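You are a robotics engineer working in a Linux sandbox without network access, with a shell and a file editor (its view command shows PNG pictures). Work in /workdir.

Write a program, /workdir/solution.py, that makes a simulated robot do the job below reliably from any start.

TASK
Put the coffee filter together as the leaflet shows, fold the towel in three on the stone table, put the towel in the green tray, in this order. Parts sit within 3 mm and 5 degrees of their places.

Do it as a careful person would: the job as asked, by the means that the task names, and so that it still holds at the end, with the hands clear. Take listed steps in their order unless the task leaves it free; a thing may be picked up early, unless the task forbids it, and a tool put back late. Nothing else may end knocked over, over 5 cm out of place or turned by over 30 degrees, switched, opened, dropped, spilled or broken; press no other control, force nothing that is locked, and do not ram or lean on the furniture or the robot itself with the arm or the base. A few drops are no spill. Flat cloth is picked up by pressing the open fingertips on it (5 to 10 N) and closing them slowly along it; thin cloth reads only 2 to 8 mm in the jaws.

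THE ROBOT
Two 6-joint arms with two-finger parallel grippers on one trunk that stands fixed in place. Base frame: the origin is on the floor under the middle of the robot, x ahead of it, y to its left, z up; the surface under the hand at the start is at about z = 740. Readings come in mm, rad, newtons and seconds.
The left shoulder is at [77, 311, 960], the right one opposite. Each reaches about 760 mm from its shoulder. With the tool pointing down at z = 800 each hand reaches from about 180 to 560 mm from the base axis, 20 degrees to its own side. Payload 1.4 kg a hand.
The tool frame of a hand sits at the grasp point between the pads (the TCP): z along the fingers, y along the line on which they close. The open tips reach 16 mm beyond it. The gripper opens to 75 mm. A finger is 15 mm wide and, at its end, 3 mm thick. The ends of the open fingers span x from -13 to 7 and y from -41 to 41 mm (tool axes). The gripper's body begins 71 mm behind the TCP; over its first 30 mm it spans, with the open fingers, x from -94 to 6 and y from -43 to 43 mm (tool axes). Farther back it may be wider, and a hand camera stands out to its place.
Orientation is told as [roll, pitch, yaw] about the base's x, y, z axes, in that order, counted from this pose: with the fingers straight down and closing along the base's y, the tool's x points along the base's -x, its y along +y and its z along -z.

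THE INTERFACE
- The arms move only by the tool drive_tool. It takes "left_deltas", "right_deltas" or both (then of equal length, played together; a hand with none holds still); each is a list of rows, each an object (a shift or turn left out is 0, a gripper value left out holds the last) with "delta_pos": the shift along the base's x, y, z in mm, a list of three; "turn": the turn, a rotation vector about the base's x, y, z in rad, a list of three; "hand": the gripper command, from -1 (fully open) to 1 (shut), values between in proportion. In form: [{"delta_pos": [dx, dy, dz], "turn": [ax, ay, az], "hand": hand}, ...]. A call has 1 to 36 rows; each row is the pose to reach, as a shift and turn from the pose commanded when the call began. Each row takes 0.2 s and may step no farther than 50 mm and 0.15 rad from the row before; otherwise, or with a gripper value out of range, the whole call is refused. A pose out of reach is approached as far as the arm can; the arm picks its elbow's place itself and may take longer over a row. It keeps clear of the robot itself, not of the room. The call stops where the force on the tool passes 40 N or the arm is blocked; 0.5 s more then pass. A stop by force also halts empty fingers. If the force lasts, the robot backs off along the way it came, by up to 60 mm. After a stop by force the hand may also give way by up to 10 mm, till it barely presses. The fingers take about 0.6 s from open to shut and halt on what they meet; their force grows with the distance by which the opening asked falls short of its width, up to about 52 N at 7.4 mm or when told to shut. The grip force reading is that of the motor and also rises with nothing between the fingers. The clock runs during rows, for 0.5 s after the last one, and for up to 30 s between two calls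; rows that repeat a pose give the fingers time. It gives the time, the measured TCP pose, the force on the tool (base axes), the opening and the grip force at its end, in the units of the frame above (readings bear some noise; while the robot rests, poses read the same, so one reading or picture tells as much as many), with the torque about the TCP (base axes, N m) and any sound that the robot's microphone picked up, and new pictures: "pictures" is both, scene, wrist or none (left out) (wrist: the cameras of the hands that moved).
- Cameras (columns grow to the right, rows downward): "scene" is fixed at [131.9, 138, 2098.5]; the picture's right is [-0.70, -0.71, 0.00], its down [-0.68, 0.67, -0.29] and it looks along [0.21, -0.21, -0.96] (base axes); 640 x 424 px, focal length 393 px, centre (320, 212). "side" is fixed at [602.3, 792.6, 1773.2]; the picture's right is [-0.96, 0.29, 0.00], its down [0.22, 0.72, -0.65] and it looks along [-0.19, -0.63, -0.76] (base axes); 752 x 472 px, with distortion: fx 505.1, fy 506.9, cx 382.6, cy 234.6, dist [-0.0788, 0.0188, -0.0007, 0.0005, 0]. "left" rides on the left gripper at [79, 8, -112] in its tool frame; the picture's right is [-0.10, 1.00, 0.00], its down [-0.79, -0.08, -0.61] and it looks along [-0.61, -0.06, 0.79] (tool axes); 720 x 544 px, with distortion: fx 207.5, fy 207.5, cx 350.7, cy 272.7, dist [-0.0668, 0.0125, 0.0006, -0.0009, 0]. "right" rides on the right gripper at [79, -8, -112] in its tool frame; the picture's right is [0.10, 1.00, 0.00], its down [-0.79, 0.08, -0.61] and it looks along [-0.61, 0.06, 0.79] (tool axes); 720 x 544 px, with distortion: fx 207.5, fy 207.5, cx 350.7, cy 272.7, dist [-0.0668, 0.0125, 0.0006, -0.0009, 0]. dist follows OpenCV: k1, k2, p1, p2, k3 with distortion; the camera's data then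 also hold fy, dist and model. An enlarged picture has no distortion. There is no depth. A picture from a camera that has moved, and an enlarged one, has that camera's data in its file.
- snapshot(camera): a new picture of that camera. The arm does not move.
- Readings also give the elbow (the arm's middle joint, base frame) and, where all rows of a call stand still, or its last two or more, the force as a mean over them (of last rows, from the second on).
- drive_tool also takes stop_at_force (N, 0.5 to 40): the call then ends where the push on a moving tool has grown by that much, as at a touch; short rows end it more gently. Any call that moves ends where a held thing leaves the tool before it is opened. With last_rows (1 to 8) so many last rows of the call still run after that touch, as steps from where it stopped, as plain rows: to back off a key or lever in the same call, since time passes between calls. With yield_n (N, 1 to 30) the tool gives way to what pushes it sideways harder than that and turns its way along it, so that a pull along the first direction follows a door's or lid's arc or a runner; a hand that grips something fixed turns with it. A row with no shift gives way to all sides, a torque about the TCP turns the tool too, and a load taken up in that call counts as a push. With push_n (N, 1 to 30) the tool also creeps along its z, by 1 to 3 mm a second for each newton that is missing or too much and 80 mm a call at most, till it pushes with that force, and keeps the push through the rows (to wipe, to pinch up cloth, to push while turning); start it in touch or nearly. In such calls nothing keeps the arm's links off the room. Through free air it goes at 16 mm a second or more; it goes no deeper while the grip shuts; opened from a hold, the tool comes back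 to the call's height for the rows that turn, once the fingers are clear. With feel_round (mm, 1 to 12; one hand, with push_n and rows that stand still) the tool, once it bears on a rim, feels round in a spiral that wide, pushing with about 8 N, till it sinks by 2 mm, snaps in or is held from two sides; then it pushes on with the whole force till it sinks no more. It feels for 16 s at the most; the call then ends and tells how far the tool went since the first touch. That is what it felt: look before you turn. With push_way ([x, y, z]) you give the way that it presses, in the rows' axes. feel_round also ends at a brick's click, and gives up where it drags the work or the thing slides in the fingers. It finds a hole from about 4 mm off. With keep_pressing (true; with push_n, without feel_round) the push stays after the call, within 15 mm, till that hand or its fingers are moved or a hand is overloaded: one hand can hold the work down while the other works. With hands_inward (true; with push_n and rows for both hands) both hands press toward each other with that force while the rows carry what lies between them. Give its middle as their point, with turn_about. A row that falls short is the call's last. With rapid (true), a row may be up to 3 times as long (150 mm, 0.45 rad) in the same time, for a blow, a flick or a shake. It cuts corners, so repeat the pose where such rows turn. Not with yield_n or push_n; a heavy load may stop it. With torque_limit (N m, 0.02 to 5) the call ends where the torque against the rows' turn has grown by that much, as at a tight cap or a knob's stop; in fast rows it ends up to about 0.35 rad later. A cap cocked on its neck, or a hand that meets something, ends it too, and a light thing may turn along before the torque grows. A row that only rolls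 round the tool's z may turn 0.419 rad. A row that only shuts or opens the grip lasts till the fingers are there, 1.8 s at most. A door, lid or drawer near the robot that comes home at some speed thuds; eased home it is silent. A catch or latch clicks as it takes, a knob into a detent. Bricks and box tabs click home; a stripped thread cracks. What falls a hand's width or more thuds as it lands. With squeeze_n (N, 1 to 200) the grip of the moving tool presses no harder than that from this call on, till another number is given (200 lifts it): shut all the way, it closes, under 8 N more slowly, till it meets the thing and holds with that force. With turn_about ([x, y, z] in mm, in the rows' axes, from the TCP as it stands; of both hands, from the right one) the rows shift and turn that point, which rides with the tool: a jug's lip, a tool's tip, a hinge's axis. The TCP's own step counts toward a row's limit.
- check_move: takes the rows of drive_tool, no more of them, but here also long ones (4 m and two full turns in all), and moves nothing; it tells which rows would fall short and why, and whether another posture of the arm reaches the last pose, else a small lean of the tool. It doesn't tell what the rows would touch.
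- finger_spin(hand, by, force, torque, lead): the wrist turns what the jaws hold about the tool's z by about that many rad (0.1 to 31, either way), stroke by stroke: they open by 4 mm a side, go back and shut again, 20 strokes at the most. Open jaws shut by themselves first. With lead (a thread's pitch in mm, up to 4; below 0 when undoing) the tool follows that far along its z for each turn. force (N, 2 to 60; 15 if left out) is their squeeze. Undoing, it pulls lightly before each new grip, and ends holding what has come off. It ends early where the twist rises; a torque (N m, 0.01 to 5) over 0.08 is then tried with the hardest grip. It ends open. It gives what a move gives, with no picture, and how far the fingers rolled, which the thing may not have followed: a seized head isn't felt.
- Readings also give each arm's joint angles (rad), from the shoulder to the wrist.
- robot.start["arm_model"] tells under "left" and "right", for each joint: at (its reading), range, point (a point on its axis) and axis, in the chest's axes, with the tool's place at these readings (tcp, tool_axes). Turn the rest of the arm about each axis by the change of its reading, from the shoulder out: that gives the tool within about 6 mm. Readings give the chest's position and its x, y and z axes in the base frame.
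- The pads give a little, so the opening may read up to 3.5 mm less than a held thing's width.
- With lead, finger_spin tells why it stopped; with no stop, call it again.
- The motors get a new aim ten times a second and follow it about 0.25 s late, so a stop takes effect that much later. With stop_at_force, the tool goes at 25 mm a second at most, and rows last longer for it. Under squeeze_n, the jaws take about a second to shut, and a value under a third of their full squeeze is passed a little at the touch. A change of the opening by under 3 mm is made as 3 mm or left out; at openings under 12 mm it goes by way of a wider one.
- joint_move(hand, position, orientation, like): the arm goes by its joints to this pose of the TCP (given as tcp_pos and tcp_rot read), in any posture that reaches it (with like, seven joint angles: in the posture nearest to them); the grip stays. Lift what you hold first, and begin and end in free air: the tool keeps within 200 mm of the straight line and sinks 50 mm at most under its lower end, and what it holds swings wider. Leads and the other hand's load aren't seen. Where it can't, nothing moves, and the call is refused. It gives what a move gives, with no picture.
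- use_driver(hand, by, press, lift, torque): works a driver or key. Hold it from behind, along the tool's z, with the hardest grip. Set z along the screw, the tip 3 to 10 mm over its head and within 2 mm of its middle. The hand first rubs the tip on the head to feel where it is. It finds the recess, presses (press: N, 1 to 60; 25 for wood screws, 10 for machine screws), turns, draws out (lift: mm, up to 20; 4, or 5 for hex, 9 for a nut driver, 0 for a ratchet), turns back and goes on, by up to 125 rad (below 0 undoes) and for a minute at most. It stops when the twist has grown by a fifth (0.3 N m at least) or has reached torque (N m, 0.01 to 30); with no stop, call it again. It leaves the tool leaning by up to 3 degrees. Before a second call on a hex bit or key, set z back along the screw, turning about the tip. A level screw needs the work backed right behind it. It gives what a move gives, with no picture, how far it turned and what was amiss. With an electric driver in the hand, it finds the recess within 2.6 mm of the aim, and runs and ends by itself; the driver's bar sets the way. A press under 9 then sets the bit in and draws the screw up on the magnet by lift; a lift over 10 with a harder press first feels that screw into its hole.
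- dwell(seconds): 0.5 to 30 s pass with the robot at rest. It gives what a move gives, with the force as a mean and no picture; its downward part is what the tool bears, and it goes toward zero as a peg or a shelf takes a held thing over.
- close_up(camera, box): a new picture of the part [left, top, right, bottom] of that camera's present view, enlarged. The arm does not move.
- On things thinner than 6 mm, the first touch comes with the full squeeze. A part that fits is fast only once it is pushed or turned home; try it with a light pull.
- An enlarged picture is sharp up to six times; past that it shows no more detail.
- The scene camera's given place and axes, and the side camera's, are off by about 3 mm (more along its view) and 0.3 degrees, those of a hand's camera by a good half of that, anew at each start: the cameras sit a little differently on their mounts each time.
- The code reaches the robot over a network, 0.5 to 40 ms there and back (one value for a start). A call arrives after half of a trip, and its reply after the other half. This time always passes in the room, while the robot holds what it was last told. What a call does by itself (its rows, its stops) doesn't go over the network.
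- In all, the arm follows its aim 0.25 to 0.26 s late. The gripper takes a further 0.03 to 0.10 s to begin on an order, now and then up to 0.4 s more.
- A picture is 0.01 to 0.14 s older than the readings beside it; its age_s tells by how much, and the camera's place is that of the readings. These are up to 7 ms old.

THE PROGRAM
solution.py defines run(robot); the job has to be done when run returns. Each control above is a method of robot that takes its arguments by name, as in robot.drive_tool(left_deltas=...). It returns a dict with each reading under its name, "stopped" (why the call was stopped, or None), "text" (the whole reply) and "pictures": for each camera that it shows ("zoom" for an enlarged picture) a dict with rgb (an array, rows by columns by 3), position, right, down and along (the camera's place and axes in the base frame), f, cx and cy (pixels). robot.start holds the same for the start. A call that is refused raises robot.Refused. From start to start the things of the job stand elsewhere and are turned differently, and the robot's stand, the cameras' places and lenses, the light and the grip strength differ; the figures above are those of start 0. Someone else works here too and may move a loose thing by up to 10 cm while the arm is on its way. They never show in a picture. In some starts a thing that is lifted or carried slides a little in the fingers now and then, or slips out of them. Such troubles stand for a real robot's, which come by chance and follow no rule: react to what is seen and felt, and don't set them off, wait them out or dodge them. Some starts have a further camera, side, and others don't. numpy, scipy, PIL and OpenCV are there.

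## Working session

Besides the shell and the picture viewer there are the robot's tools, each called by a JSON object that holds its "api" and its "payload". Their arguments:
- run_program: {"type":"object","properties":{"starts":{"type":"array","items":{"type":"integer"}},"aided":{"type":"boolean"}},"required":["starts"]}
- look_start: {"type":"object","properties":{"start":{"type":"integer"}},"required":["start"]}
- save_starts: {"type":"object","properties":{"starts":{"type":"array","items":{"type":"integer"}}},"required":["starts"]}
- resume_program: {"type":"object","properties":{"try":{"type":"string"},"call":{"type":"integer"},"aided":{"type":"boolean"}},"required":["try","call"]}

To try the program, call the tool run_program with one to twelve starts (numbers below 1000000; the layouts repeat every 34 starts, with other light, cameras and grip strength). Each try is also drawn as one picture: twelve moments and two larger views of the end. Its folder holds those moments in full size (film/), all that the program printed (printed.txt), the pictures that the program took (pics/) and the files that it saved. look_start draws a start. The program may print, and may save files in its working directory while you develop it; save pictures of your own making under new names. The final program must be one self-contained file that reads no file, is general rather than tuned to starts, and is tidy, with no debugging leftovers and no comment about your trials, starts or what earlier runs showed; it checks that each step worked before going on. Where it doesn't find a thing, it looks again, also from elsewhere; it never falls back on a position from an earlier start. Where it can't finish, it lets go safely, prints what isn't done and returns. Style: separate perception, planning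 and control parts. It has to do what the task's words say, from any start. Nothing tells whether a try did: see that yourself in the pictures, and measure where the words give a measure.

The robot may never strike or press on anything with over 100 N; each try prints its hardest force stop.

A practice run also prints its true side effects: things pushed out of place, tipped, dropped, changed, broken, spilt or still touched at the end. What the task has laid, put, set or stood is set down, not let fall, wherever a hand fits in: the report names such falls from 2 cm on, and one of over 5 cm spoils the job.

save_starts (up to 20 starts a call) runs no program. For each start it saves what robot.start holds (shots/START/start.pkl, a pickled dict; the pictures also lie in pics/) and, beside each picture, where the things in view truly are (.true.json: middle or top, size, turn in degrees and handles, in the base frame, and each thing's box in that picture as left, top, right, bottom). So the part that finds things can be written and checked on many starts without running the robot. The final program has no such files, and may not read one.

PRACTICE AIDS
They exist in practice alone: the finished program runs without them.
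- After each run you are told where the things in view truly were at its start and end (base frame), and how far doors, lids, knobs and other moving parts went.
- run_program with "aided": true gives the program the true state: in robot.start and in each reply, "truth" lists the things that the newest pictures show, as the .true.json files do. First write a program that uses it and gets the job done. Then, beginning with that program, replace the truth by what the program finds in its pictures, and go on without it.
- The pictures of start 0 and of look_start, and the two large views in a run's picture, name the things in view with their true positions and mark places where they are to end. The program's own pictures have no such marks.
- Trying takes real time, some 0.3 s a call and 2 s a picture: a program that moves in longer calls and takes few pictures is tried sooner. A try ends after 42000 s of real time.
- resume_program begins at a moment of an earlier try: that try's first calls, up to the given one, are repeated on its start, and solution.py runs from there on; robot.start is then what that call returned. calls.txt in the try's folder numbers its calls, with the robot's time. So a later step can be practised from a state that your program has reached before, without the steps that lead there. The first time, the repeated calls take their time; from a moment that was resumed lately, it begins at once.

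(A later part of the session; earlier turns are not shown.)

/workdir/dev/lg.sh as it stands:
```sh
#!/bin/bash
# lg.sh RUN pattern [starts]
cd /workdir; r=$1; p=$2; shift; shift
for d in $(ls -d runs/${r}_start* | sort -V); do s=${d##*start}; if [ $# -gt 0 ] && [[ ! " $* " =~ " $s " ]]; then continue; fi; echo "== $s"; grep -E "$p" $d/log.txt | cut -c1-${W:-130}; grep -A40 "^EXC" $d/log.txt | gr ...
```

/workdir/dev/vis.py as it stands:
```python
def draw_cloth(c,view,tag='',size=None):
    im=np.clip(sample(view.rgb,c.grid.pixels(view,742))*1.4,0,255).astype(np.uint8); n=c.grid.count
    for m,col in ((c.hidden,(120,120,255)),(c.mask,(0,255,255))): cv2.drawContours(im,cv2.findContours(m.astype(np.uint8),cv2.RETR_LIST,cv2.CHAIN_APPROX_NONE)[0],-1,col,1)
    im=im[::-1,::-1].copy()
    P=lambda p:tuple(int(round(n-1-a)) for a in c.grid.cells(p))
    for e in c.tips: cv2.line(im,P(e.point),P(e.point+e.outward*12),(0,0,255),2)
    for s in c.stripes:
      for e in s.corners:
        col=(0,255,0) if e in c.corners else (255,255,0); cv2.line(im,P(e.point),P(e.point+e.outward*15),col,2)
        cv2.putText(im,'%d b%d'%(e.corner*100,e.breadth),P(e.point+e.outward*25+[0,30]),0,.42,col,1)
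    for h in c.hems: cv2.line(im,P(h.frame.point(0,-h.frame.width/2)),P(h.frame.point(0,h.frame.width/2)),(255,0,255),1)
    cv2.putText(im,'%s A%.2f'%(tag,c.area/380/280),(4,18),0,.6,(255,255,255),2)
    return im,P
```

```bash
cd /workdir; W=170 dev/lg.sh 045 'TROUBLE|PACKET|TRAY|SLIDE|DRAWN|DONE|EXC' 114 115; cat runs/045_start114/printed.txt | tail -5
```

```text
== 114
PACKET #554 t670 flaw 27 true [ 1 14 19  8] hems 282 261 307 x 143 out 409 at [ 78 347] z 9
TROUBLE #554 the hand has no room to slide the tray run>from_table>into_tray>slide_tray>way
PACKET #558 t673 flaw 27 true [ 1 14 19  8] hems 282 261 306 x 142 out 408 at [ 78 347] z 9
TROUBLE #558 the hand has no room to slide the tray run>from_table>into_tray>slide_tray>way
PACKET #562 t675 flaw 27 true [ 1 14 19  8] hems 282 261 307 x 143 out 409 at [ 78 347] z 9
TROUBLE #562 the hand has no room to slide the tray run>from_table>into_tray>slide_tray>way
PACKET #566 t678 flaw 27 true [ 1 14 19  8] hems 282 261 306 x 143 out 409 at [ 78 347] z 9
TROUBLE #566 the hand has no room to slide the tray run>from_table>into_tray>slide_tray>way
PACKET #570 t680 flaw 27 true [ 1 14 19  8] hems 282 261 307 x 142 out 409 at [ 78 347] z 9
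TROUBLE #570 the hand has no room to slide the tray run>from_table>into_tray>slide_tray>way
PACKET #574 t683 flaw 27 true [ 1 14 19  8] hems 282 261 306 x 143 out 409 at [ 78 347] z 9
TROUBLE #574 the hand has no room to slide the tray run>from_table>into_tray>slide_tray>way
PACKET #578 t685 flaw 27 true [ 1 14 19  8] hems 282 261 307 x 143 out 409 at [ 78 347] z 9
TROUBLE #578 the hand has no room to slide the tray run>from_table>into_tray>slide_tray>way
PACKET #582 t688 flaw 27 true [ 1 14 19  8] hems 282 261 306 x 143 out 409 at [ 78 347] z 9
PACKET #778 t987 flaw 30 true [12 18 22 33] hems 283 228 295 x 157 out 411 at [ 95 360] z 13
TROUBLE #778 the hand has no room to slide the tray run>from_table>into_tray>slide_tray>way
PACKET #782 t990 flaw 28 true [12 18 22 33] hems 283 228 293 x 156 out 410 at [ 94 359] z 13
TROUBLE #782 the hand has no room to slide the tray run>from_table>into_tray>slide_tray>way
PACKET #786 t993 flaw 30 true [12 18 22 33] hems 283 228 295 x 157 out 411 at [ 95 360] z 13
TROUBLE #786 the hand has no room to slide the tray run>from_table>into_tray>slide_tray>way
PACKET #790 t995 flaw 30 true [12 18 22 33] hems 283 228 295 x 156 out 411 at [ 94 360] z 13
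TROUBLE #790 the hand has no room to slide the tray run>from_table>into_tray>slide_tray>way
PACKET #794 t998 flaw 30 true [12 18 22 33] hems 283 228 295 x 157 out 411 at [ 95 360] z 13
TROUBLE #794 the hand has no room to slide the tray run>from_table>into_tray>slide_tray>way
PACKET #798 t1000 flaw 28 true [12 18 22 33] hems 283 228 294 x 156 out 410 at [ 94 359] z 13
TROUBLE #798 the hand has no room to slide the tray run>from_table>into_tray>slide_tray>way
DONE t1000 towel 712
== 115
PACKET #479 t564 flaw 6 true [17 11  9 35] hems 279 250 289 x 132 out 340 at [-151  277] z 16
SLIDE True 21.0 [0.  0.3 0.7]
SLIDE True 21.0 [-0.7 -0.4  1.3]
SLIDE True 2.7 [-0.5 -1.   2. ]
TRAY #479-491 off [-5 -2] turn -0 z 751.0
PACKET #495 t590 flaw 6 true [17 11  9 35] hems 279 250 288 x 132 out 162 at [  -9 -188] z 16
PACKET #511 t614 flaw 16 true [10 36  7 40] hems 238 240 267 x 141 out 172 at [  -4 -192] z 11
PACKET #527 t640 flaw 21 true [15 45  6 41] hems 221 239 258 x 144 out 174 at [  -2 -193] z 9
DRAWN inset 41 [2.7, 2.4] True
PACKET #546 t671 flaw 151 true [76 39 29 71] hems 248 244 312 x 279 out 123 at [-16 -30] z 10
SLIDE True 21.3 [ 0.6 -0.2  1.3]
SLIDE True 19.5 [-1.4 -0.7  3.7]
SLIDE True 5.7 [-1.3  0.  -0.7]
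TRAY #546-558 off [11  0] turn 2 z 751.0
SLIDE True 20.7 [-1.   0.5  0.7]
SLIDE True 19.8 [ 0.8 -0.2  0.9]
SLIDE True 6.0 [ 5.1  0.1 -3.3]
TRAY #560-572 off [4 0] turn 3 z 751.0
PACKET #664 t852 flaw 19 true [ 8  9 10  7] hems 283 278 290 x 147 out 400 at [-139  339] z 3
SLIDE True 21.0 [ 0.3 -0.6  1. ]
SLIDE True 21.0 [-0.1 -0.7  1.8]
SLIDE True 2.7 [-6.2 -3.8 -1.6]
TRAY #664-677 off [-5 -1] turn 0 z 751.0
PACKET #681 t881 flaw 19 true [ 8  9 10  7] hems 283 278 290 x 147 out 176 at [  -9 -192] z 3
DRAWN inset 37 [12.0, 3.0] True
PACKET #700 t911 flaw 24 true [4 5 7 6] hems 281 270 289 x 152 out 4 at [-24  11] z 24
SLIDE True 20.1 [ 0.4 -0.3  1.4]
SLIDE True 20.1 [-3.1 -0.6  2.6]
SLIDE True 2.7 [ 3.9  1.3 -3.9]
TRAY #702-715 off [7 0] turn -0 z 751.0
PACKET #904 t1273 flaw 16 true [ 7  5 11 12] hems 284 259 299 x 144 out 437 at [-174  375] z 5
SLIDE True 21.0 [-0.7  0.9  0.9]
SLIDE True 21.0 [-0.9  0.5  1.5]
SLIDE True 2.7 [-5.7 -4.3  3.3]
TRAY #904-916 off [-11  -3] turn -0 z 751.0
PACKET #920 t1300 flaw 17 true [ 7  5 11 12] hems 284 259 299 x 145 out 180 at [ -30 -195] z 5
SLIDE True 20.7 [-0.2 -0.3  1.2]
SLIDE True 20.7 [-0.7 -1.7  1.9]
SLIDE True 2.7 [-5.4 -4.9  0.1]
TRAY #920-932 off [ 0 -5] turn -1 z 751.0
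PACKET #936 t1324 flaw 17 true [ 7  5 11 12] hems 284 259 299 x 145 out 184 at [  -5 -199] z 5
PACKET #952 t1352 flaw 24 true [ 7 18 20  7] hems 282 257 304 x 152 out 183 at [ -16 -195] z 3
DRAWN inset 56 [2.7, 2.1] True
PACKET #971 t1383 flaw 70 true [29 19 40 33] hems 269 248 295 x 198 out 37 at [ 7 -8] z 11
SLIDE True 20.1 [-0.5 -0.3  1.2]
SLIDE True 20.1 [ 0.2 -0.6  1.2]
SLIDE True 2.7 [ 3.2  1.6 -5.1]
TRAY #971-983 off [3 0] turn 0 z 751.0
PACKET #1131 t1644 flaw 3 true [ 8 22  2 28] hems 265 259 286 x 130 out 313 at [-151  253] z 20
SLIDE True 21.0 [ 0.4 -0.7  1.4]
SLIDE True 21.0 [ 0.4 -1.2  1.6]
SLIDE True 2.7 [-3.7 -3.3  0.1]
TRAY #1131-1143 off [-4 -3] turn 0 z 751.0
PACKET #1147 t1670 flaw 3 true [ 8 22  2 28] hems 265 259 286 x 130 out 160 at [  9 185] z 20
DRAWN inset 16 [3.0, 3.0] True
PACKET #1165 t1698 flaw 11 true [ 6 15  0 22] hems 269 263 284 x 140 out -13 at [14  0] z 20
SLIDE True 20.1 [-0.1 -0.8  1.9]
SLIDE True 20.1 [-0.5 -0.8  0.7]
SLIDE True 2.7 [-2.6 -0.4 -0.9]
TRAY #1165-1177 off [5 0] turn 1 z 751.0
EXC Traceback (most recent call last):
    spy=Spy(robot); _job(spy); print('DONE t%d towel %d'%(spy.t,spy.t-DEV.get('t0',0)))
run>run>run>run>from_table>dev_sv>    if self.rig.robot.t>DEV.get('limit',1e9): raise SystemError('time')>SystemError: time>
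```

```bash
cd /workdir; W=120 dev/lg.sh 045 'PACKET|DRAWN|DONE' 110 112 113 117 118 119 120; cat dev/tw.py
```

```text
== 110
PACKET #551 t678 flaw 13 true [5 9 7 5] hems 285 275 294 x 139 out 340 at [  0 275] z 33
PACKET #567 t703 flaw 12 true [5 9 7 5] hems 285 275 294 x 138 out 165 at [   3 -184] z 33
DRAWN inset 17 [2.8, 3.2] True
PACKET #586 t739 flaw 20 true [10 11  9  9] hems 284 271 292 x 148 out -8 at [-4  2] z 26
PACKET #602 t764 flaw 22 true [11 11  9 11] hems 285 269 292 x 151 out -8 at [ 4 -1] z 27
PACKET #622 t793 flaw 21 true [11 11  9 11] hems 285 269 292 x 149 out -9 at [ 4 -1] z 27
DONE t816 towel 561
== 112
PACKET #370 t440 flaw 5 true [2 3 3 2] hems 280 282 287 x 130 out 427 at [-85 361] z 7
PACKET #387 t470 flaw 5 true [2 3 3 2] hems 280 282 285 x 131 out 157 at [  -3 -180] z 7
DRAWN inset 18 [3.0, 2.7] True
PACKET #406 t501 flaw 5 true [6 1 0 6] hems 278 279 286 x 132 out -5 at [0 9] z 21
PACKET #423 t531 flaw 8 true [5 0 1 5] hems 279 278 287 x 134 out -10 at [ 3 -4] z 20
DONE t537 towel 322
== 113
PACKET #556 t715 flaw 7 true [3 4 0 5] hems 276 274 288 x 136 out 379 at [ 11 321] z 14
PACKET #572 t740 flaw 9 true [3 4 0 5] hems 276 274 288 x 137 out 157 at [ -3 178] z 14
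DRAWN inset 25 [2.4, 2.4] True
PACKET #591 t772 flaw 25 true [ 2 11 12  2] hems 276 275 292 x 154 out -7 at [15  4] z 18
PACKET #607 t796 flaw 25 true [ 3 13 13  2] hems 273 275 290 x 154 out -7 at [14  3] z 18
DONE t803 towel 552
== 117
PACKET #433 t528 flaw 8 true [2 3 4 2] hems 282 282 288 x 137 out 380 at [-58 320] z 11
PACKET #449 t554 flaw 8 true [2 3 4 2] hems 282 282 288 x 137 out 164 at [ -35 -185] z 11
DRAWN inset 25 [2.2, 3.4] True
PACKET #468 t585 flaw 28 true [19  7  7 19] hems 278 277 283 x 156 out -7 at [18 -5] z 21
PACKET #484 t611 flaw 33 true [20  6  6 20] hems 277 279 285 x 161 out -1 at [-17   4] z 15
PACKET #621 t846 flaw 22 true [29 16  8 16] hems 249 284 293 x 145 out 404 at [-13 351] z 9
PACKET #839 t1212 flaw 13 true [ 5  6  4 12] hems 279 264 289 x 134 out 343 at [-61 287] z 21
PACKET #855 t1239 flaw 15 true [ 5  6  4 12] hems 279 264 290 x 134 out 159 at [  4 181] z 21
DRAWN inset 22 [3.1, 3.2] True
PACKET #874 t1273 flaw 17 true [ 8 12  6 14] hems 284 263 292 x 135 out -2 at [-2 -9] z 24
PACKET #890 t1299 flaw 13 true [ 9 10  5 16] hems 284 260 288 x 136 out -10 at [ 0 -3] z 21
DONE t1307 towel 1049
== 118
PACKET #350 t406 flaw 9 true [ 4 29  9 18] hems 251 272 295 x 135 out 324 at [-62 268] z 14
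PACKET #370 t440 flaw 8 true [ 4 29  9 18] hems 251 272 293 x 136 out 159 at [   1 -178] z 14
DRAWN inset 24 [2.2, 3.0] True
PACKET #389 t474 flaw 27 true [ 3 15 17  9] hems 280 265 288 x 156 out -10 at [-10  -6] z 29
PACKET #409 t509 flaw 30 true [ 3 16 18  9] hems 279 266 285 x 158 out 0 at [12 18] z 28
DONE t514 towel 273
== 119
PACKET #592 t788 flaw 21 true [77 68 28 33] hems 141 229 252 x 139 out 453 at [ 19 411] z 16
PACKET #596 t791 flaw 21 true [77 68 28 33] hems 141 229 252 x 139 out 453 at [ 19 411] z 16
PACKET #600 t794 flaw 21 true [77 68 28 33] hems 141 229 252 x 139 out 452 at [ 19 411] z 16
PACKET #604 t797 flaw 21 true [77 68 28 33] hems 141 229 252 x 139 out 453 at [ 19 411] z 16
PACKET #608 t799 flaw 21 true [77 68 28 33] hems 141 229 252 x 139 out 453 at [ 19 411] z 16
PACKET #612 t802 flaw 21 true [77 68 28 33] hems 141 229 252 x 139 out 453 at [ 19 411] z 16
PACKET #616 t805 flaw 21 true [77 68 28 33] hems 141 229 252 x 139 out 453 at [ 19 411] z 16
PACKET #620 t807 flaw 21 true [77 68 28 33] hems 141 229 252 x 139 out 453 at [ 19 411] z 16
PACKET #704 t941 flaw 4 true [ 8  6  2 15] hems 278 267 286 x 130 out 373 at [  1 319] z 8
PACKET #721 t969 flaw 4 true [ 8  6  2 15] hems 278 267 286 x 130 out 158 at [  0 183] z 8
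DRAWN inset 15 [2.3, 3.8] True
PACKET #740 t1006 flaw 30 true [12  9  9 13] hems 266 265 279 x 158 out -1 at [-24  -3] z 26
PACKET #760 t1043 flaw 31 true [11  8  7 11] hems 269 271 281 x 159 out -3 at [-23  -3] z 20
DONE t1048 towel 734
== 120
PACKET #362 t409 flaw 8 true [7 7 5 5] hems 270 282 289 x 132 out 313 at [-48 256] z 28
PACKET #379 t437 flaw 8 true [7 7 5 5] hems 270 282 289 x 132 out 165 at [  7 189] z 28
DRAWN inset 21 [3.0, 2.5] True
PACKET #398 t466 flaw 15 true [12 13 10 11] hems 266 284 293 x 134 out -2 at [-18 -17] z 39
PACKET #415 t494 flaw 15 true [10 12  9 11] hems 270 285 294 x 136 out -4 at [-16 -13] z 36
DONE t500 towel 224
exec(open('/workdir/dev/vis.py').read())
DEV={}
def posts_from_truth(B):
    T=B.rig.robot.truth; B.posts=[(*(np.array(T[n]['centre'])+toff(B))[:2],32.,895. if 'cup' in n else 825.) for n in T if 'filter' in n and 'board' not in n and 'leaflet' not in n]
def tcorners(J): return np.array(J.rig.robot.truth['towel']['own_corners'])+toff(J.bench)
def put(im,txt): cv2.putText(im,txt,(4,432),0,.8,(0,0,0),4); cv2.putText(im,txt,(4,432),0,.8,(255,255,255),2)
_look=TowelJob.look
def dev_look(self,camera,*a,**k):
    c=_look(self,camera,*a,**k); spy=self.rig.robot; v=self.rig.true_view(camera,View(spy.last['pictures']['zoom'])); t=spy.truth['towel']; C=tcorners(self); tag=sys._getframe(1).f_code.co_name.replace('from_','')[:4]+'F'*bool(self.folded)+'H'*bool(self.by_hem)
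    im,P0=draw_cloth(c,v,''); f=441/len(im); im=cv2.resize(im,(441,441)); P=lambda p:tuple(int(a*f) for a in P0(p))
    put(im,'%d #%d %s o%.2f'%(start_no(),spy.n,tag,t['lies_open']))
    for i,p in enumerate(C): cv2.putText(im,str(i),P(p),0,.7,(255,0,255),2)
    TowelJob.im=(im,P,'top_%03d.png'%spy.n); cv2.imwrite(TowelJob.im[2],im[...,::-1])
    print('LOOK #%d'%spy.n,tag,np.c_[self.planner.lane.local(C),C[:,2]-740].astype(int).tolist(),[int(norm(C[i]-C[i-1])) for i in range(4)],t['lies_open'],t['top_z'],'hems',[(int(h.frame.width),len(h.corners),int(h.flaw),int(h.overhang)) for h in c.hems],{k:v for k,v in t.items() if k not in('name','centre','corners','own_corners','lies_open','top_z','box')} or '')
    pickle.dump((v,t,self.bench.slabs,toff(self.bench),c.grid.origin,c.grid.count,self.bench.table_colours[camera],self.planner.lane,tag,np.packbits(c.hidden)),open('look_%03d.pkl'%spy.n,'wb'))
    return c
TowelJob.look=dev_look
_pinch=ClothHands.pinch
def dev_pinch(self,pinches):
    if hasattr(TowelJob,'im'):
        im,P,f=TowelJob.im
        for h,p in pinches.items():
            d=left_of(heading(p.yaw))*p.width/2; cv2.line(im,P(p.xy-d),P(p.xy+d),(0,0,0),3); cv2.putText(im,h[0].upper(),P(p.xy+d),0,.8,(0,0,0),2)
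        cv2.imwrite(f,im[...,::-1])
    held=_pinch(self,pinches)
    for h,p in pinches.items():
        print('PINCH #%d'%self.rig.robot.n,h,'flat' if p.edge.flat else 'end' if p.edge.body is not None else 'tip','V%s b%d w%d'%(getattr(p.edge,'v','-'),p.edge.breadth,p.width),'op',self.arms[h].opening,'tilt %.2f'%np.arccos(-self.arms[h].aim[1][2,2]),'err',np.r_[(self.tip(h)[:2]-p.xy-p.sweep)@np.c_[heading(p.yaw),left_of(heading(p.yaw))],self.tip(h)[2]-740])
        if DEV.get('shots') and p.edge.flat: shot(self.bench,self,h,'',45)
    return held
ClothHands.pinch=dev_pinch
def side_top(J,tag,P=None,rad=330):
    B=J.bench; B.rig.rest(); side_view(B.rig.robot,at(J.planner.lane.point(-90,0),930) if P is None else P,rad); im=B.rig.robot.last['pictures']['zoom']['rgb']; w=im.shape[1]; im=cv2.resize(im[:,w//2-236:w//2+236],(441,441))
    im=np.clip(im*1.3,0,255).astype(np.uint8); put(im,'%d #%d %s'%(start_no(),B.rig.robot.n,tag)); cv2.imwrite('top_%03d.png'%B.rig.robot.n,im[...,::-1])
def holds(J):
    C=tcorners(J); return {h:(int(np.linalg.norm(C-J.hands.tip(h),axis=1).argmin()),int(np.linalg.norm(C-J.hands.tip(h),axis=1).min()),J.rig.arms[h].opening) for h in J.hands.holding(SIDES)}
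_hl=hang_length
def hang_length(view,tip,table):
    L=_hl(view,tip,table); J=DEV['J']; C=tcorners(J); print('HANG #%d est %d true %d'%(J.rig.robot.n,L,tip[2]-C[:,2].min()),holds(J))
    pickle.dump((view,tip,table,C),open('hang_%03d.pkl'%J.rig.robot.n,'wb')); return L
_spread=TowelJob.stretch
def dev_spread(self,*q):
    a=self.span; DEV['T']=[]; s=_spread(self,*q); self.rig.picture('scene'); print('SPREAD #%d'%self.rig.robot.n,int(a),int(self.span),holds(self),DEV['T'][-2:],'hang',int(self.hands.tip('left')[2]-tcorners(self)[:,2].min()),'of',int(self.hands.tip('left')[2]-740)); return s
TowelJob.stretch=dev_spread
_ten=ClothHands.tension
def dev_ten(self):
    t=_ten(self); DEV['T'].append((int(self.span()),round(float(t),1))); return t
ClothHands.tension=dev_ten
_press=ClothHands.press
def dev_press(self,w,sh,sq):
    if sq>20: print('STIFF',{h:self.arms[h].opening for h in w})
    _press(self,w,sh,sq)
ClothHands.press=dev_press
_pd=TowelJob.put_down
def dev_pd(self):
    import traceback; e=sys.exc_info(); spy=self.rig.robot
    print('TROUBLE #%d'%spy.n,e[1],'>'.join(f.name for f in traceback.extract_tb(e[2]) if 'dev_' not in f.name))
    self.rig.robot=None; pickle.dump(self,open('trouble_%03d.pkl'%spy.n,'wb')); self.rig.robot=spy; _pd(self)
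TowelJob.put_down=dev_pd
_sv=TowelJob.survey
def dev_sv(self):
    self.bench.park()
    if self.folded: checkpoint(self,self.rig,'f_%d'%(self.rig.robot.n+1))
    if self.rig.robot.t>DEV.get('limit',1e9): raise SystemError('time')
    return _sv(self)
TowelJob.survey=dev_sv
for _n in ('from_one_hand','from_both_hands'):
    def _w(f):
        def dev_g(J):
            if J.rig.robot.t>DEV.get('limit',1e9)+60: raise SystemError('time')
            return f(J)
        return dev_g
    setattr(TowelJob,_n,_w(getattr(TowelJob,_n)))
def true_err(C):
    best=None
    for m in (1,-1):
        I=np.array([(0,140*m),(0,-140*m),(THIRD,-140*m),(THIRD,140*m)],float); I-=I.mean(0); X=C[:,:2]-C[:,:2].mean(0)
        a=np.arctan2(np.sum(I[:,0]*X[:,1]-I[:,1]*X[:,0]),np.sum(I*X)); e=np.linalg.norm(I@rotation([0,0,a])[:2,:2].T-X,axis=1)
        if best is None or e.max()<best.max(): best=e
    return best
_flaw=Cloth.fold_flaw
def dev_flaw(self):
    J=DEV['J']; f=_flaw(self); b=self.box(); C=tcorners(J); t=J.bench.slab('tray')
    print('PACKET #%d t%d flaw %.0f true'%(J.rig.robot.n,J.rig.robot.t,f),true_err(C).astype(int),'hems %d %d'%(norm(C[0]-C[1]),norm(C[2]-C[3])),'%d x %d'%(b.length,b.width),'out %d'%t.distance(self.points).max(),'at',t.local(b.middle).astype(int),'z',int(C[:,2].max()-740)); return f
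Cloth.fold_flaw=dev_flaw
_so=ClothHands.smooth_out
def dev_so(self,*a):
    J=DEV['J']; C=tcorners(J); op=[self.arms[h].opening for h in SIDES]; sp=self.span(); _so(self,*a); self.rig.picture('scene'); D=tcorners(J); i=min((0,2),key=lambda i:norm(D[i]+D[i+1]-self.tip('left')-self.tip('right')))
    print('WIPE #%d'%self.rig.robot.n,sys._getframe(1).f_code.co_name,op,'span %d hem before %d after %d z'%(sp,norm(C[i]-C[i+1]),norm(D[i]-D[i+1])),(D[i:i+2,2]-740).astype(int))
ClothHands.smooth_out=dev_so
_st=TowelJob.slide_tray
def dev_st(self,goal):
    spy=self.rig.robot; n=spy.n; _st(self,goal); self.bench.park(); self.rig.picture('scene'); t=spy.truth['green tray']
    c=np.array(t['centre'])+toff(self.bench); print('TRAY #%d-%d'%(n,spy.n),'off',goal.local(c).astype(int),'turn %.0f'%np.degrees(wrap(np.radians(t['yaw']+90)-goal.angle,np.pi)),'z',t['centre'][2])
TowelJob.slide_tray=dev_st
_carry=ClothHands.carry
def dev_carry(self,ways,*a,**k):
    r=_carry(self,ways,*a,**k); f=sys._getframe(1).f_code.co_name
    if f=='into_tray': side_top(DEV['J'],'drawn',self.tip('left')/2+self.tip('right')/2-[40,0,0],210); print('DRAWN inset %d'%DEV.get('inset',-1),[self.arms[h].opening for h in SIDES],r)
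    if f=='slide': print('SLIDE',r,self.arms['right'].opening,self.arms['right'].force)
    return r
ClothHands.carry=dev_carry
_di=TowelPlanner.draw_in
def dev_di(self,packet,inset): DEV['inset']=inset; return _di(self,packet,inset)
TowelPlanner.draw_in=dev_di
```

```bash
cd /workdir; cat src/fb_plan_towel.py
```

```text
# ======================================================================== planning: the towel

THIRD = TOWEL_LENGTH / 3
CORNER_HANG_Z, HEM_HANG_Z = TABLE_Z + 470, TABLE_Z + TOWEL_LENGTH + 5
NEAR, NARROW, SHORT_SPAN = -2 * THIRD, 195.0, TOWEL_WIDTH + 25
OTHER = {"left": "right", "right": "left"}


def hang_depth(span):
    """How far the towel hangs from two corners held this far apart."""
    return TOWEL_LENGTH if span < SHORT_SPAN else TOWEL_LENGTH * TOWEL_WIDTH / (span + 45)


class Pinch:
    """A pinch at the towel's outline.

    The inner finger lands on the cloth and stays there; the outer one lands beside the cloth, a little
    lower, and sweeps the edge up against it. A narrow tip is taken between both fingers.
    """

    GAP, BITE, INSET = 8.0, 28.0, 16.0

    def __init__(self, edge, yaw):
        self.edge, self.yaw = edge, yaw
        jaws = left_of(heading(yaw))
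        if abs(edge.outward @ jaws) < 0.6:
            self.width, self.roll, self.sweep, self.xy = 62.0, 0.0, np.zeros(2), edge.point - 28 * edge.outward
        else:
            outer, thick = np.sign(edge.outward @ jaws), edge.layers > 1
            bite = self.BITE if edge.flat else 42.0 if thick else 40.0
            self.width, self.roll = self.GAP + bite, -outer * (0.22 if thick else 0.06)
            self.sweep = -outer * jaws * self.width / 2 * (edge.flat or thick)
            self.xy = edge.point - outer * jaws * (bite - self.GAP) / 2
            if edge.flat:
                self.xy = self.xy - edge.body * (STRIPE_INSET - self.INSET)

    def shifted(self, way):
        other = copy.copy(self)
        other.xy = self.xy + way
        return other

    def deeper(self):
        """The pinch for another try, farther into the cloth."""
        return self.shifted(-(6 if self.edge.flat else 12) * self.edge.outward)

    def at(self, z):
        return stance(self.xy, z, self.yaw, self.roll)

    def way(self):
        return [self.at(z) for z in (TRAVEL_Z, TABLE_Z + 45, TABLE_Z + 8)]


class TowelPlanner:
    """Chooses where to take the towel, and its ways over the lane between the tray and the board."""

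    def __init__(self, room, rig):
        self.room, self.rig, self.arms = room, rig, rig.arms
        self.missed = []
        self.lane = self.find_lane()

    def fits(self, ways, step=np.inf, gap=-np.inf):
        route = Route(self.room, self.arms, ways, step)
        return route.lack <= 0 and route.arm_gap > gap and (
            step == np.inf or route.arm_gap > 100 or self.rig.is_clear(route.paths()))

    def abreast(self, places, lane=None):
        """Ways of both hands side by side through places (along, aside, z, span)."""
        lane = lane or self.lane
        return {side: [stance(lane.point(along, aside + arm.sign * span / 2), z, lane.angle)
                       for along, aside, z, span in places] for side, arm in self.arms.items()}

    def through(self, side, places):
        """A way of one hand through places (xy, z), facing away from its shoulder."""
        return {side: [stance(xy, z, self.arms[side].kinematics.bearing(xy)) for xy, z in places]}

    def first_fit(self, choices, step=np.inf):
        ways = next((ways for ways in choices if self.fits(ways, step)), None)
        if ways is None:
            raise Failure("the hands have no room to lay the towel")
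        return ways

    def find_lane(self):
        """The roomiest strip for the towel; its middle is where the far edge is to lie."""
        table, lanes = self.room.table, []
        along = np.arange(-2 * THIRD - 20, 21, 20.0)
        for far, aside, turn in itertools.product(range(45, 130, 20), range(-150, 151, 10), (0, -0.08, 0.08)):
            lane = Rect(table.point(far, aside), table.angle + turn, 0, 0)
            points = lane.point(along, 0 * along)
            lane.width = 2 * min(self.room.tray.distance(points).min(), self.room.board.distance(points).min())
            if lane.width > TOWEL_WIDTH + 20:
                drawback = 0.25 * abs(lane.middle[1]) + 200 * abs(turn) + 0.3 * abs(far - 85)
                lanes.append((min(lane.width, 400) - drawback - max(lane.middle[0] - 575, 0), lane))
        span = NARROW
        places = (45, 0, HEM_HANG_Z, span), (10, 0, TABLE_Z, span + 40), (-2 * THIRD, 0, TABLE_Z, span)
        for _, lane in sorted(lanes, key=by_worth, reverse=True)[:150]:
            if self.fits(self.abreast(places, lane)):
                return lane
        raise Failure("there is no free place on the table that both hands reach")

    def pinches(self, side, edge, exact=False):
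        """The pinches that this hand can make at an edge, the best first."""
        arm, found = self.arms[side], []
        bearing = arm.kinematics.bearing(edge.point)
        slants = {0: 0.0} if exact or edge.flat else {0: 0.0, 0.5: 0.5, -0.5: 0.5}
        if edge.flat and not exact:
            slants[0.5 * np.sign(edge.outward @ left_of(edge.body))] = 0.4
        if edge.breadth < 36 and not edge.flat:
            slants = {np.pi / 2: 0.0, np.pi / 2 + 0.4: 0.3, np.pi / 2 - 0.4: 0.3, 0: 0.6}
        for slant, flip in itertools.product(slants, (0, np.pi)):
            pinch = Pinch(edge, bearing + wrap(angle_of(edge.outward) - np.pi / 2 + slant + flip - bearing))
            fingers = pinch.xy + np.outer([-1, 1], left_of(heading(pinch.yaw))) * (pinch.width / 2 + 5)
            astride = np.ptp(np.sign(self.room.tray.distance(fingers))) > 0
            if abs(pinch.yaw - bearing) < 2.0 and self.room.finger_space(fingers).min() > 5 and not astride:
                route = Route(self.room, self.arms, {side: [pinch.at(TABLE_Z)]}, np.inf)
                if route.lack <= 0:
                    tilt = route.tilts[side][-1]
                    skid = 22 * max(tilt - 0.15, 0) * heading(pinch.yaw)
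                    found.append((tilt + slants[slant] + 0.2 * abs(pinch.yaw - bearing), pinch.shifted(-skid)))
        return [pinch for _, pinch in sorted(found, key=by_worth)]

    def pinch_at(self, side, edge, other=None):
        """The best pinch at an edge, or None. With the other hand's stance, one from which both can lift."""
        for pinch in self.pinches(side, edge):
            if self.fits({side: pinch.way()}, 60.0, 30.0) and (other is None or any(
                    map(self.fits, self.gathers({side: pinch.at(TABLE_Z), OTHER[side]: other}, HEM_HANG_Z, 215)))):
                return pinch
        return None

    def first_pinch(self, cloth):
        """The hand and the pinch most likely to take the towel by one corner alone."""
        def worth(choice):
            side, edge = choice
            striped = any(norm(corner.point - edge.point) < 40 for corner in cloth.corners)
            far = norm(edge.point - self.arms[side].kinematics.base)
            return (edge.flat + 0.4 * striped - edge.breadth / 40 + norm(edge.point - cloth.middle) / 150
                    - max(far - 520, 0) / 200 + 0.2 * (side == "left")
                    - sum(norm(edge.point - point) < 30 for point in self.missed))

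        for side, edge in sorted(itertools.product(SIDES, cloth.tips), key=worth, reverse=True):
            pinch = self.pinch_at(side, edge)
            if pinch:
                return side, pinch
        raise Failure("no hand can take the towel where it lies")

    def hem(self, cloth, sense):
        """A short edge that shows whole and points away from the robot (sense 1) or toward it (-1), or None."""
        return next((hem for hem in cloth.hems
                     if sense * hem.frame.along @ self.lane.along > 0.8 and hem.overhang < 40), None)

    def side_pinches(self, edges, yaw):
        """The pinches that can be made together at the towel's left and right edges, with both hands facing one way."""
        pinches = {side: pinch for side, edge in edges.items() for pinch in self.pinches(side, edge, True)
                   if abs(wrap(pinch.yaw - yaw)) < 0.1}
        ways = {side: pinch.way() + [pinch.shifted(pinch.sweep).at(TABLE_Z)] for side, pinch in pinches.items()}
        return pinches if ways and self.fits(ways, 60.0) else {}

    def hem_pull(self, side, pinch):
        """The way on which one hand draws a hem by its corner to its place in the lane."""
        goal = self.lane.point(-20, self.arms[side].sign * (TOWEL_WIDTH / 2 - Pinch.BITE))
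        return {side: [stance(goal, TABLE_Z + 14, self.lane.angle)]}

    def gathers(self, stances, z, span):
        """Ways from these stances up and round till the hands stand abreast; they differ in when the hands turn."""
        left, right = (stances[side] for side in SIDES)
        middle, apart = (left + right)[:2] / 2, (left - right)[:2]
        turn = wrap(self.lane.angle + np.pi / 2 - angle_of(apart))
        level = max(left[2], right[2], TABLE_Z + 170)
        shares = (0.0, 0.2, 0.4, 0.6, 0.8, 1.0)
        for aside, *timing in itertools.product((0, -40, 40), *[(1.0, 0.3, 3.0)] * 2):
            ways = {}
            for (side, start), power in zip(stances.items(), timing):
                spread = self.arms[side].sign * unit(apart) * np.clip(NARROW - norm(apart), 0, 30) / 2
                ways[side] = [np.r_[start[:2] + spread, max(start[2], TABLE_Z + 70), start[3:]]]
                for u in shares:
                    width = max(norm(apart) + u * u * (span - norm(apart)), min(norm(apart) + 30 + 150 * u, NARROW))
                    half = heading(angle_of(apart) + u * turn) * width / 2
                    xy = middle + u * (self.lane.point(-90, aside) - middle) + self.arms[side].sign * half
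                    yaw = start[3] + u ** power * (self.lane.angle - start[3])
                    ways[side].append(stance(xy, level + u * (z - level), yaw, (1 - u) * start[4]))
            yield ways

    def lays(self, span):
        """Ways that lay the towel toward the robot from two holds this far apart."""
        depth = hang_depth(span)
        nears = NEAR + np.arange(-25 * (span < SHORT_SPAN), 61, 28)
        for near, low, aside, far in itertools.product(nears, (40, 100),
                                                       (0, -30, 30, -60, -90, -120), (130, 90, 45, 0)):
            yield self.abreast([(far, aside, TABLE_Z + depth + 20, span),
                                (near, aside, TABLE_Z + max(depth - 270, low), span)])

    def forward_lays(self, span):
        """Ways that lay the towel away from the robot, hanging by a short edge."""
        for length, near in itertools.product((360, 330, 300), range(-300, -149, 20)):
            yield self.abreast([(near, 0, HEM_HANG_Z + 15, span), (near + length, 0, TABLE_Z + 110, span)])

    @staticmethod
    def zigzag(hem, span):
        """The ways that fold the towel back to its near hem and forward again, a third each time."""
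        frame = Rect(hem.frame.middle, hem.frame.angle + np.pi, 0, 0)
        places = (THIRD + 10, 228), (-5, 105), (35, 85), (80, 42), (THIRD - Pinch.INSET, 12)
        return {side: [stance(frame.point(along, sign * span / 2), TABLE_Z + height, wrap(frame.angle))
                       for along, height in places] for side, sign in zip(SIDES, (1, -1))}

    def leans(self, stances):
        """Ways in which the hands keep their holds but lean and turn outward, to leave room between them."""
        for leans in itertools.product((0.45, 0.25, 0.0), (-0.45, -0.25, 0.0)):
            yield {side: [np.r_[stances[side][:3], self.lane.angle + lean, -lean]] for side, lean in zip(SIDES, leans)}

    def lookouts(self, side, xy):
        """Places from which a free hand sees the table round a point."""
        arm = self.arms[side]
        for aside, back in ((40, 0), (80, 20), (120, 50), (160, 90), (200, 130)):
            spot = xy + arm.sign * aside * self.lane.across - back * heading(arm.kinematics.bearing(xy))
            yield self.through(side, [(spot, TRAVEL_Z)])

    def asides(self, side):
        """Places over the robot's stand where a hand is swung outward, farther out of the scene camera's view."""
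        arm = self.arms[side]
        return (self.through(side, [(arm.kinematics.base + 135 * heading(arm.sign * swing), TABLE_Z + 280)])
                for swing in (1.4, 1.1, 0.8, 0.25))

    def tail_line(self, side):
        """Where one hand can let the towel hang, and where to it then draws it, away from the other hand."""
        arm, lines = self.arms[side], []
        for along, aside, angle in itertools.product(range(-160, 41, 40), range(-150, 61, 30), np.arange(1.4, 3, 0.25)):
            first = self.lane.point(along, arm.sign * aside)
            last = first + 285 * heading(self.lane.angle + arm.sign * angle)
            points = np.linspace(first, last, 7)
            space = min(self.room.floor_space(points[:5]).min() + 20, self.room.post_space(points).min() - 50,
                        -self.room.table.distance(last) - 10)
            reach = max(norm(first - self.arms[OTHER[side]].kinematics.base), norm(first - arm.kinematics.base) - 90)
            lines.append((2 * min(space, 100) - max(reach - 470, 0) - 20 * abs(angle - 2.1), first, last))
        for _, first, last in sorted(lines, key=by_worth, reverse=True)[:80]:
            if self.fits(self.through(side, [(first, CORNER_HANG_Z), (last, TABLE_Z + 250), (last, TABLE_Z + 30)])):
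                return first, last
        raise Failure("there is no room to draw the towel out")

    def next_pinch(self, cloth, stances, ages):
        """With the towel laid out from both hands: the hand that is to take a new corner and its pinch, or None.

        Best is a corner of the upper layer that shares a short edge with the one in the other hand.
        A hold that has come to nothing several times may be on several layers, and is given up.
        """
        def worth(choice):
            side, edge = choice
            way = stances[OTHER[side]][:2] - edge.point
            partners = unit(way) @ edge.outward < -0.85 and abs(norm(way) - TOWEL_WIDTH + 50) < 70
            return partners + edge.corner + 2 * uncovered[edge] + 0.1 * ages[side] + norm(way) / 800

        uncovered = {edge: cloth.uncovered(edge) for edge in cloth.corners
                     if min(norm(edge.point - hold[:2]) for hold in stances.values()) > 100}
        sides = [side for side in SIDES if ages[OTHER[side]] < max(3, ages[side] + 1)]
        for side, edge in sorted(itertools.product(sides, uncovered), key=worth, reverse=True):
            pinch = self.pinch_at(side, edge, stances[OTHER[side]])
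            if pinch:
                return side, pinch
        return None

    def packet(self, cloth):
        """The rectangle of the folded towel, with its length pointing left and its width toward the robot."""
        box = cloth.box()
        return Rect(box.middle, self.lane.angle + np.pi / 2 + wrap(box.angle - self.lane.angle - np.pi / 2, np.pi),
                    box.length, box.width)

    @staticmethod
    def grip_inset(cloth, packet):
        """How far in from the far side of the folded towel the fingers cover both the lower fold and the upper hem."""
        stripe = max(cloth.stripes, key=lambda stripe: stripe.length)
        hem = packet.width / 2 + packet.local(stripe.middle)[1] - STRIPE_INSET
        fold = 0 if hem > 6 else max(1.2 * (packet.width - THIRD - 2), 0)
        return max(fold + 15, hem + 9)

    def draw_in(self, packet, inset):
        """The pinches at the far corners of the folded towel, and the ways that draw it over the rim into the tray.

        The bottom layer hangs on the fold that is held, and nothing leaves the ground by more than the rim needs.
        """
        tray = self.room.tray
        tray = Rect(tray.middle, packet.angle + wrap(tray.angle - packet.angle, np.pi), *TRAY_SIZE)
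        edges = {side: Edge(packet.point(arm.sign * packet.length / 2, inset - packet.width / 2), arm.sign * packet.along,
                            layers=3) for side, arm in self.arms.items()}
        pinches, ways = self.side_pinches(edges, packet.angle - np.pi / 2), {}
        for side, pinch in pinches.items():
            first = pinch.xy + pinch.sweep + 8 * edges[side].outward
            last = tray.point(packet.local(first)[0], packet.local(edges[side].point)[1] - 9)
            ways[side] = [stance(first + share * (last - first), TABLE_Z + height, pinch.yaw, (1 - share) * pinch.roll)
                          for share, height in ((0.04, 40), (0.25, 54), (0.75, 48), (1.0, 16))]
        return pinches, ways
```

```bash
cd /workdir; cat src/f_plan.py src/k_cloth.py
```

```text
# ======================================================================== planning: ways for the hands

CAMERA = np.array([79.0, 0.0, -112.0])
HAND_BALLS = np.array([(-3, 0, 5), (-25, 0, -30), (-42, 0, -114), CAMERA, (-44, 0, -150), (-44, 0, -200),
                       (-44, 0, -240)], float)
BALL_RADII = np.array([30, 35, 65, 28, 42, 45, 45, 40, 40, 40, 40, 42], float)
SHADE_RADII = np.r_[BALL_RADII[:len(HAND_BALLS)], 60, 58, 55, 48, 42, 45, 45, 55, 70, 82]
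TRAVEL_Z = 935.0


def arm_balls(arm, position, axes):
    """The middles of the balls that cover the hand, its camera and the forearm."""
    hand = position[..., None, :] + np.swapaxes(axes @ HAND_BALLS.T, -1, -2)
    return np.concatenate([hand, arm.kinematics.forearm(position, axes)], axis=-2)


def arm_gap(arms, poses):
    """The least gap between the arms in these poses; an arm without poses stays where it is."""
    left, right = (arm_balls(arms[side], *poses.get(side, arms[side].aim)) for side in SIDES)
    gaps = np.linalg.norm(left[..., None, :] - right[..., None, :, :], axis=-1) - BALL_RADII - BALL_RADII[:, None]
    return np.nanmin(gaps)


def behind_arms(arms, eye, xy):
    """Which points on the table the arms hide from an eye."""
    rays = at(xy, TABLE_Z) - eye
    rays /= np.linalg.norm(rays, axis=-1, keepdims=True)
    hidden = np.zeros(rays.shape[:-1], bool)
    for arm in arms:
        upper_arm = np.linspace(*arm.kinematics.chain(arm.angles)[2][1:3], 5)
        for ball, radius in zip(np.r_[arm_balls(arm, *arm.pose), upper_arm] - eye, SHADE_RADII):
            hidden |= rays @ ball > np.sqrt(ball @ ball - radius ** 2)
    return hidden


def outside(*excesses):
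    """The distance from a box, given by how far a point lies beyond each of its faces."""
    excess = np.array(np.broadcast_arrays(*excesses))
    return np.linalg.norm(np.maximum(excess, 0), axis=0) + np.minimum(excess.max(axis=0), 0)


def table_frame(tray, board):
    """The part of the table that may be used. The tray and the board stand side by side along its front edge."""
    frame = Rect((tray.middle + board.middle) / 2, angle_of(board.middle - tray.middle) - np.pi / 2, 0, 0)
    return Rect(frame.point(65, 0), frame.angle, 500, norm(board.middle - tray.middle) + 500)


class Room:
    """The space on and over the table. Posts are what stands up from it: x, y, radius and top."""

    def __init__(self, table, tray, board, posts):
        self.table, self.tray, self.board, self.posts = table, tray, board, list(posts)

    def floor_space(self, xy):
        """How far points on the table are from its bounds and from all that stands on it."""
        return np.min([-self.table.distance(xy), self.tray.distance(xy), self.board.distance(xy),
                       self.post_space(xy)], axis=0)

    def finger_space(self, xy):
        """The same for a fingertip, which may also go into the tray but keeps wider of its rim."""
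        return np.min([-self.table.distance(xy), abs(self.tray.distance(xy) + 2) - 12, self.board.distance(xy),
                       self.post_space(xy)], axis=0)

    def post_space(self, xy):
        return np.min([np.linalg.norm(xy[..., :2] - post[:2], axis=-1) - post[2] for post in self.posts], axis=0)

    def ball_space(self, arm, balls):
        """The least gap between an arm's balls and the table, leaflet, walls, own stand and posts."""
        x, y, z = np.moveaxis(balls, -1, 0)
        along, across = np.moveaxis(self.table.local(balls), -1, 0)
        gaps = [z - TABLE_Z + 1000 * (np.arange(len(BALL_RADII)) < 2), 470 - along, outside(265 - along, z - 1020),
                across + self.table.width / 2 + 15, outside(x - 150, abs(y) - 420, z - 850)]
        for px, py, radius, top in self.posts + [(*arm.kinematics.base, 62.0, 1000.0)]:
            gaps.append(outside(np.hypot(x - px, y - py) - radius, z - top))
        return np.min(np.min(gaps, axis=0) - BALL_RADII, axis=-1)


def stance(xy, z, yaw, roll=0.0):
    """Where the fingertips are, and how the hand is turned and rolled; its tilt is left to the planner."""
    return np.array([xy[0], xy[1], z, yaw, roll], float)


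def at_height(place, z):
    """A stance over or under another."""
    return np.r_[place[:2], z, place[3:]]


class Route:
    """Tool poses that take the fingertips of one or both hands, in step, through their stances.

    lack is the most by which a pose falls short of room or reach. With an endless step only the
    stances themselves are judged.
    """

    TILTS = np.arange(-0.5, 1.31, 0.05)
    MARGIN = 14.0

    def __init__(self, room, arms, ways, step=45.0, best_tilt=0.1):
        self.room, self.arms, self.best_tilt = room, arms, best_tilt
        rows, first_tilts = {}, {}
        for side in ways:
            position, axes = arms[side].aim
            roll, pitch, yaw = angles_of(axes)
            rows[side], first_tilts[side] = [np.r_[position + axes @ FINGERTIP, yaw, roll]], -pitch
        for goals, size in zip(zip(*ways.values()), np.broadcast_to(step, len(next(iter(ways.values()))))):
            moves = [goal - rows[side][-1] for side, goal in zip(ways, goals)]
            count = int(np.ceil(max(max(norm(move[:3]) / size, 375 * norm(move[3:]) / size, 0.5) for move in moves)))
            for side, move in zip(ways, moves):
                rows[side] += [rows[side][-1] + move * (i + 1) / count for i in range(count)]
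        self.poses, self.tilts, self.lack = {}, {}, 0.0
        for side in ways:
            self.choose_tilts(side, np.array(rows[side][1:]), first_tilts[side], 1000 / np.max(step))
        self.arm_gap = arm_gap(arms, self.poses)
        self.lack = max(self.lack, min(self.MARGIN + 3, arm_gap(arms, {}) - 3) - self.arm_gap)

    def choose_tilts(self, side, stances, first, stiffness):
        """The smoothest outward tilts near the best one with which the arm reaches the stances and keeps clear."""
        arm = self.arms[side]
        axes = attitude(stances[:, 4:], -self.TILTS, stances[:, 3:4])
        positions = stances[:, None, :3] - axes @ FINGERTIP
        lack = np.nan_to_num(np.maximum(self.MARGIN - self.room.ball_space(arm, arm_balls(arm, positions, axes)), 0))
        lack += 3.0 * ~arm.reaches(positions, axes) + 100.0 * ~arm.reaches(positions, axes, 0.0)
        change = stiffness * (self.TILTS[:, None] - self.TILTS) ** 2
        total, links = stiffness * (self.TILTS - first) ** 2, []
        for cost in 10 * lack + abs(self.TILTS - self.best_tilt):
            links.append(np.argmin(total + change, axis=1))
            total = np.min(total + change, axis=1) + cost
        chosen = [int(total.argmin())]
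        for link in links[:0:-1]:
            chosen.insert(0, link[chosen[0]])
        index = np.arange(len(stances)), np.array(chosen)
        self.poses[side], self.tilts[side] = (positions[index], axes[index]), self.TILTS[chosen]
        self.lack = max(self.lack, float(lack[index].max()))

    def paths(self, openings=None):
        return {side: [(p, r, openings and openings[side]) for p, r in zip(*poses)]
                for side, poses in self.poses.items()}


# ======================================================================== control: cloth

class ClothHands:
    """Pinching and carrying cloth."""

    WIDE = 45.0

    def __init__(self, bench):
        self.bench, self.rig, self.arms = bench, bench.rig, bench.rig.arms

    def tip(self, side):
        position, axes = self.arms[side].pose
        return position + axes @ FINGERTIP

    def stance(self, side):
        roll, _, yaw = angles_of(self.arms[side].aim[1])
        return stance(self.tip(side), self.tip(side)[2], yaw, roll)

    def raised(self, side, z):
        """The hand's stance, at this height if that is higher."""
        return at_height(self.stance(side), max(self.tip(side)[2], z))

    def span(self):
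        return norm(self.tip("left") - self.tip("right"))

    def tension(self):
        """The pull between the hands, as the swing joints feel it, which have the least friction."""
        swings = {side: left_of(heading(arm.kinematics.bearing(self.tip(side)))) for side, arm in self.arms.items()}
        shares = np.array([swings[side] @ unit(self.tip(OTHER[side]) - self.tip(side))[:2] for side in SIDES])
        return shares @ [swings[side] @ self.arms[side].force[:2] for side in SIDES] / (shares @ shares)

    def holding(self, sides=SIDES):
        return [side for side in sides if 0.25 < self.arms[side].opening < 28]

    def hold_layers(self):
        """Whether both hands hold more than one layer."""
        return min(arm.opening for arm in self.arms.values()) > 2.15

    def carry(self, ways, step=40.0, openings=None, best_tilt=0.1, **options):
        """Follow the ways, also after the cloth has slipped; tells whether the hands got to the ends."""
        route = Route(self.bench.room, self.arms, ways, step, best_tilt)
        if route.lack > Route.MARGIN:
            raise Failure("there is no clear way for the hands")
        paths = route.paths(openings)
        for _ in range(4):
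            if self.rig.play(paths, **options):
                return True
            if self.rig.stopped or not self.rig.cut_short:
                break
            gaps = sum(np.linalg.norm([p for p, _, _ in path] - self.arms[side].pose[0], axis=1)
                       for side, path in paths.items())
            paths = {side: path[int(gaps.argmin()):] for side, path in paths.items()}
        return False

    def press(self, widths, shifts, squeeze):
        """Press the fingertips down while the fingers go through these openings."""
        for _ in range(4):
            self.rig.stand(widths, shifts, push_n=7.0, push_way=[0, 0, -1], squeeze_n=squeeze)
            if not self.rig.cut_short:
                break
            widths, shifts = {side: [0.0, 0.0] for side in widths}, None

    def close(self, pinches):
        """Close the fingers slowly along the cloth, and harder where it has not yet folded up between them."""
        self.rig.settle({side: self.arms[side].aim for side in pinches}, 2.0, 1)
        shares = np.r_[np.zeros(8), np.linspace(0, 1, 8)]
        self.press({side: pinch.width * (1 - shares) for side, pinch in pinches.items()},
                   {side: np.outer(np.r_[shares[1:], 1], at(pinch.sweep, 0)) for side, pinch in pinches.items()}, 15.0)
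        stiff = [side for side, pinch in pinches.items() if self.arms[side].opening > 8 or pinch.edge.layers > 1]
        if stiff:
            self.press({side: [0.0] * 2 for side in stiff}, None, 32.0)

    def pinch(self, pinches):
        """Make the pinches; gives the hands that then hold cloth."""
        if not self.carry({side: pinch.way() for side, pinch in pinches.items()}, (45.0, 40.0, 14.0),
                          {side: pinch.width for side, pinch in pinches.items()}):
            self.rig.stand({side: [self.WIDE] for side in pinches})
            return []
        self.close(pinches)
        return self.holding(pinches)

    def open_empty(self):
        """Open the hands that are shut on nothing, or on too little to be felt."""
        sides = [side for side in SIDES if self.arms[side].opening <= 0.25]
        if sides:
            self.rig.stand({side: [self.WIDE] * 2 for side in sides})

    def smooth_out(self, floor=TABLE_Z):
        """Loosen both grips and wipe outward over the edges, as far as there is room, so that the cloth unrolls."""
        apart, ways = unit((self.tip("left") - self.tip("right"))[:2]), {}
        for side, arm in self.arms.items():
            here = self.stance(side)
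            points = here[:2] + np.outer(np.arange(12, 58), arm.sign * apart)
            reach = np.argmax(np.r_[self.bench.room.finger_space(points), -1] < 0)
            ways[side] = [stance(here[:2] + arm.sign * min(out, reach) * apart, floor + height, *here[3:])
                          for out, height in ((4, 8), (38, 8), (45, 30))]
        self.rig.stand({side: [max(arm.opening + 8, 14.0)] * 2 for side, arm in self.arms.items()})
        self.carry(ways, 12.0)
        self.let_go(SIDES, 22.0)

    def slide(self, way):
        """Take the tray by its rim with the right hand, slide it along a way and let go."""
        arm, width = self.arms["right"], 20.0
        self.carry({"right": [at_height(way[0], z) for z in (TRAVEL_Z, TRAY_RIM_Z + 12)]}, (45.0, 35.0), {"right": width})
        self.rig.settle({"right": arm.aim}, 1.5, 2)
        try:
            if self.carry({"right": way[:1]}, 10.0, stop_at_force=14.0):
                self.rig.stand({"right": [0.0] * 2}, squeeze_n=35.0)
                self.carry({"right": [at_height(place, place[2] + 2) for place in way]}, 25.0)
        finally:
            self.let_go(["right"], width)

    def let_go(self, sides, width=WIDE):
        """Open the fingers so far, draw them up and open them wide."""
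        self.rig.stand({side: [width] * 2 for side in sides})
        ways = {side: [self.raised(side, z) for z in (self.tip(side)[2] + 25, TRAVEL_Z)] for side in sides}
        self.rig.play(Route(self.bench.room, self.arms, ways, (15.0, 45.0)).paths())
        if width < self.WIDE:
            self.rig.stand({side: [self.WIDE] * 2 for side in sides})
```

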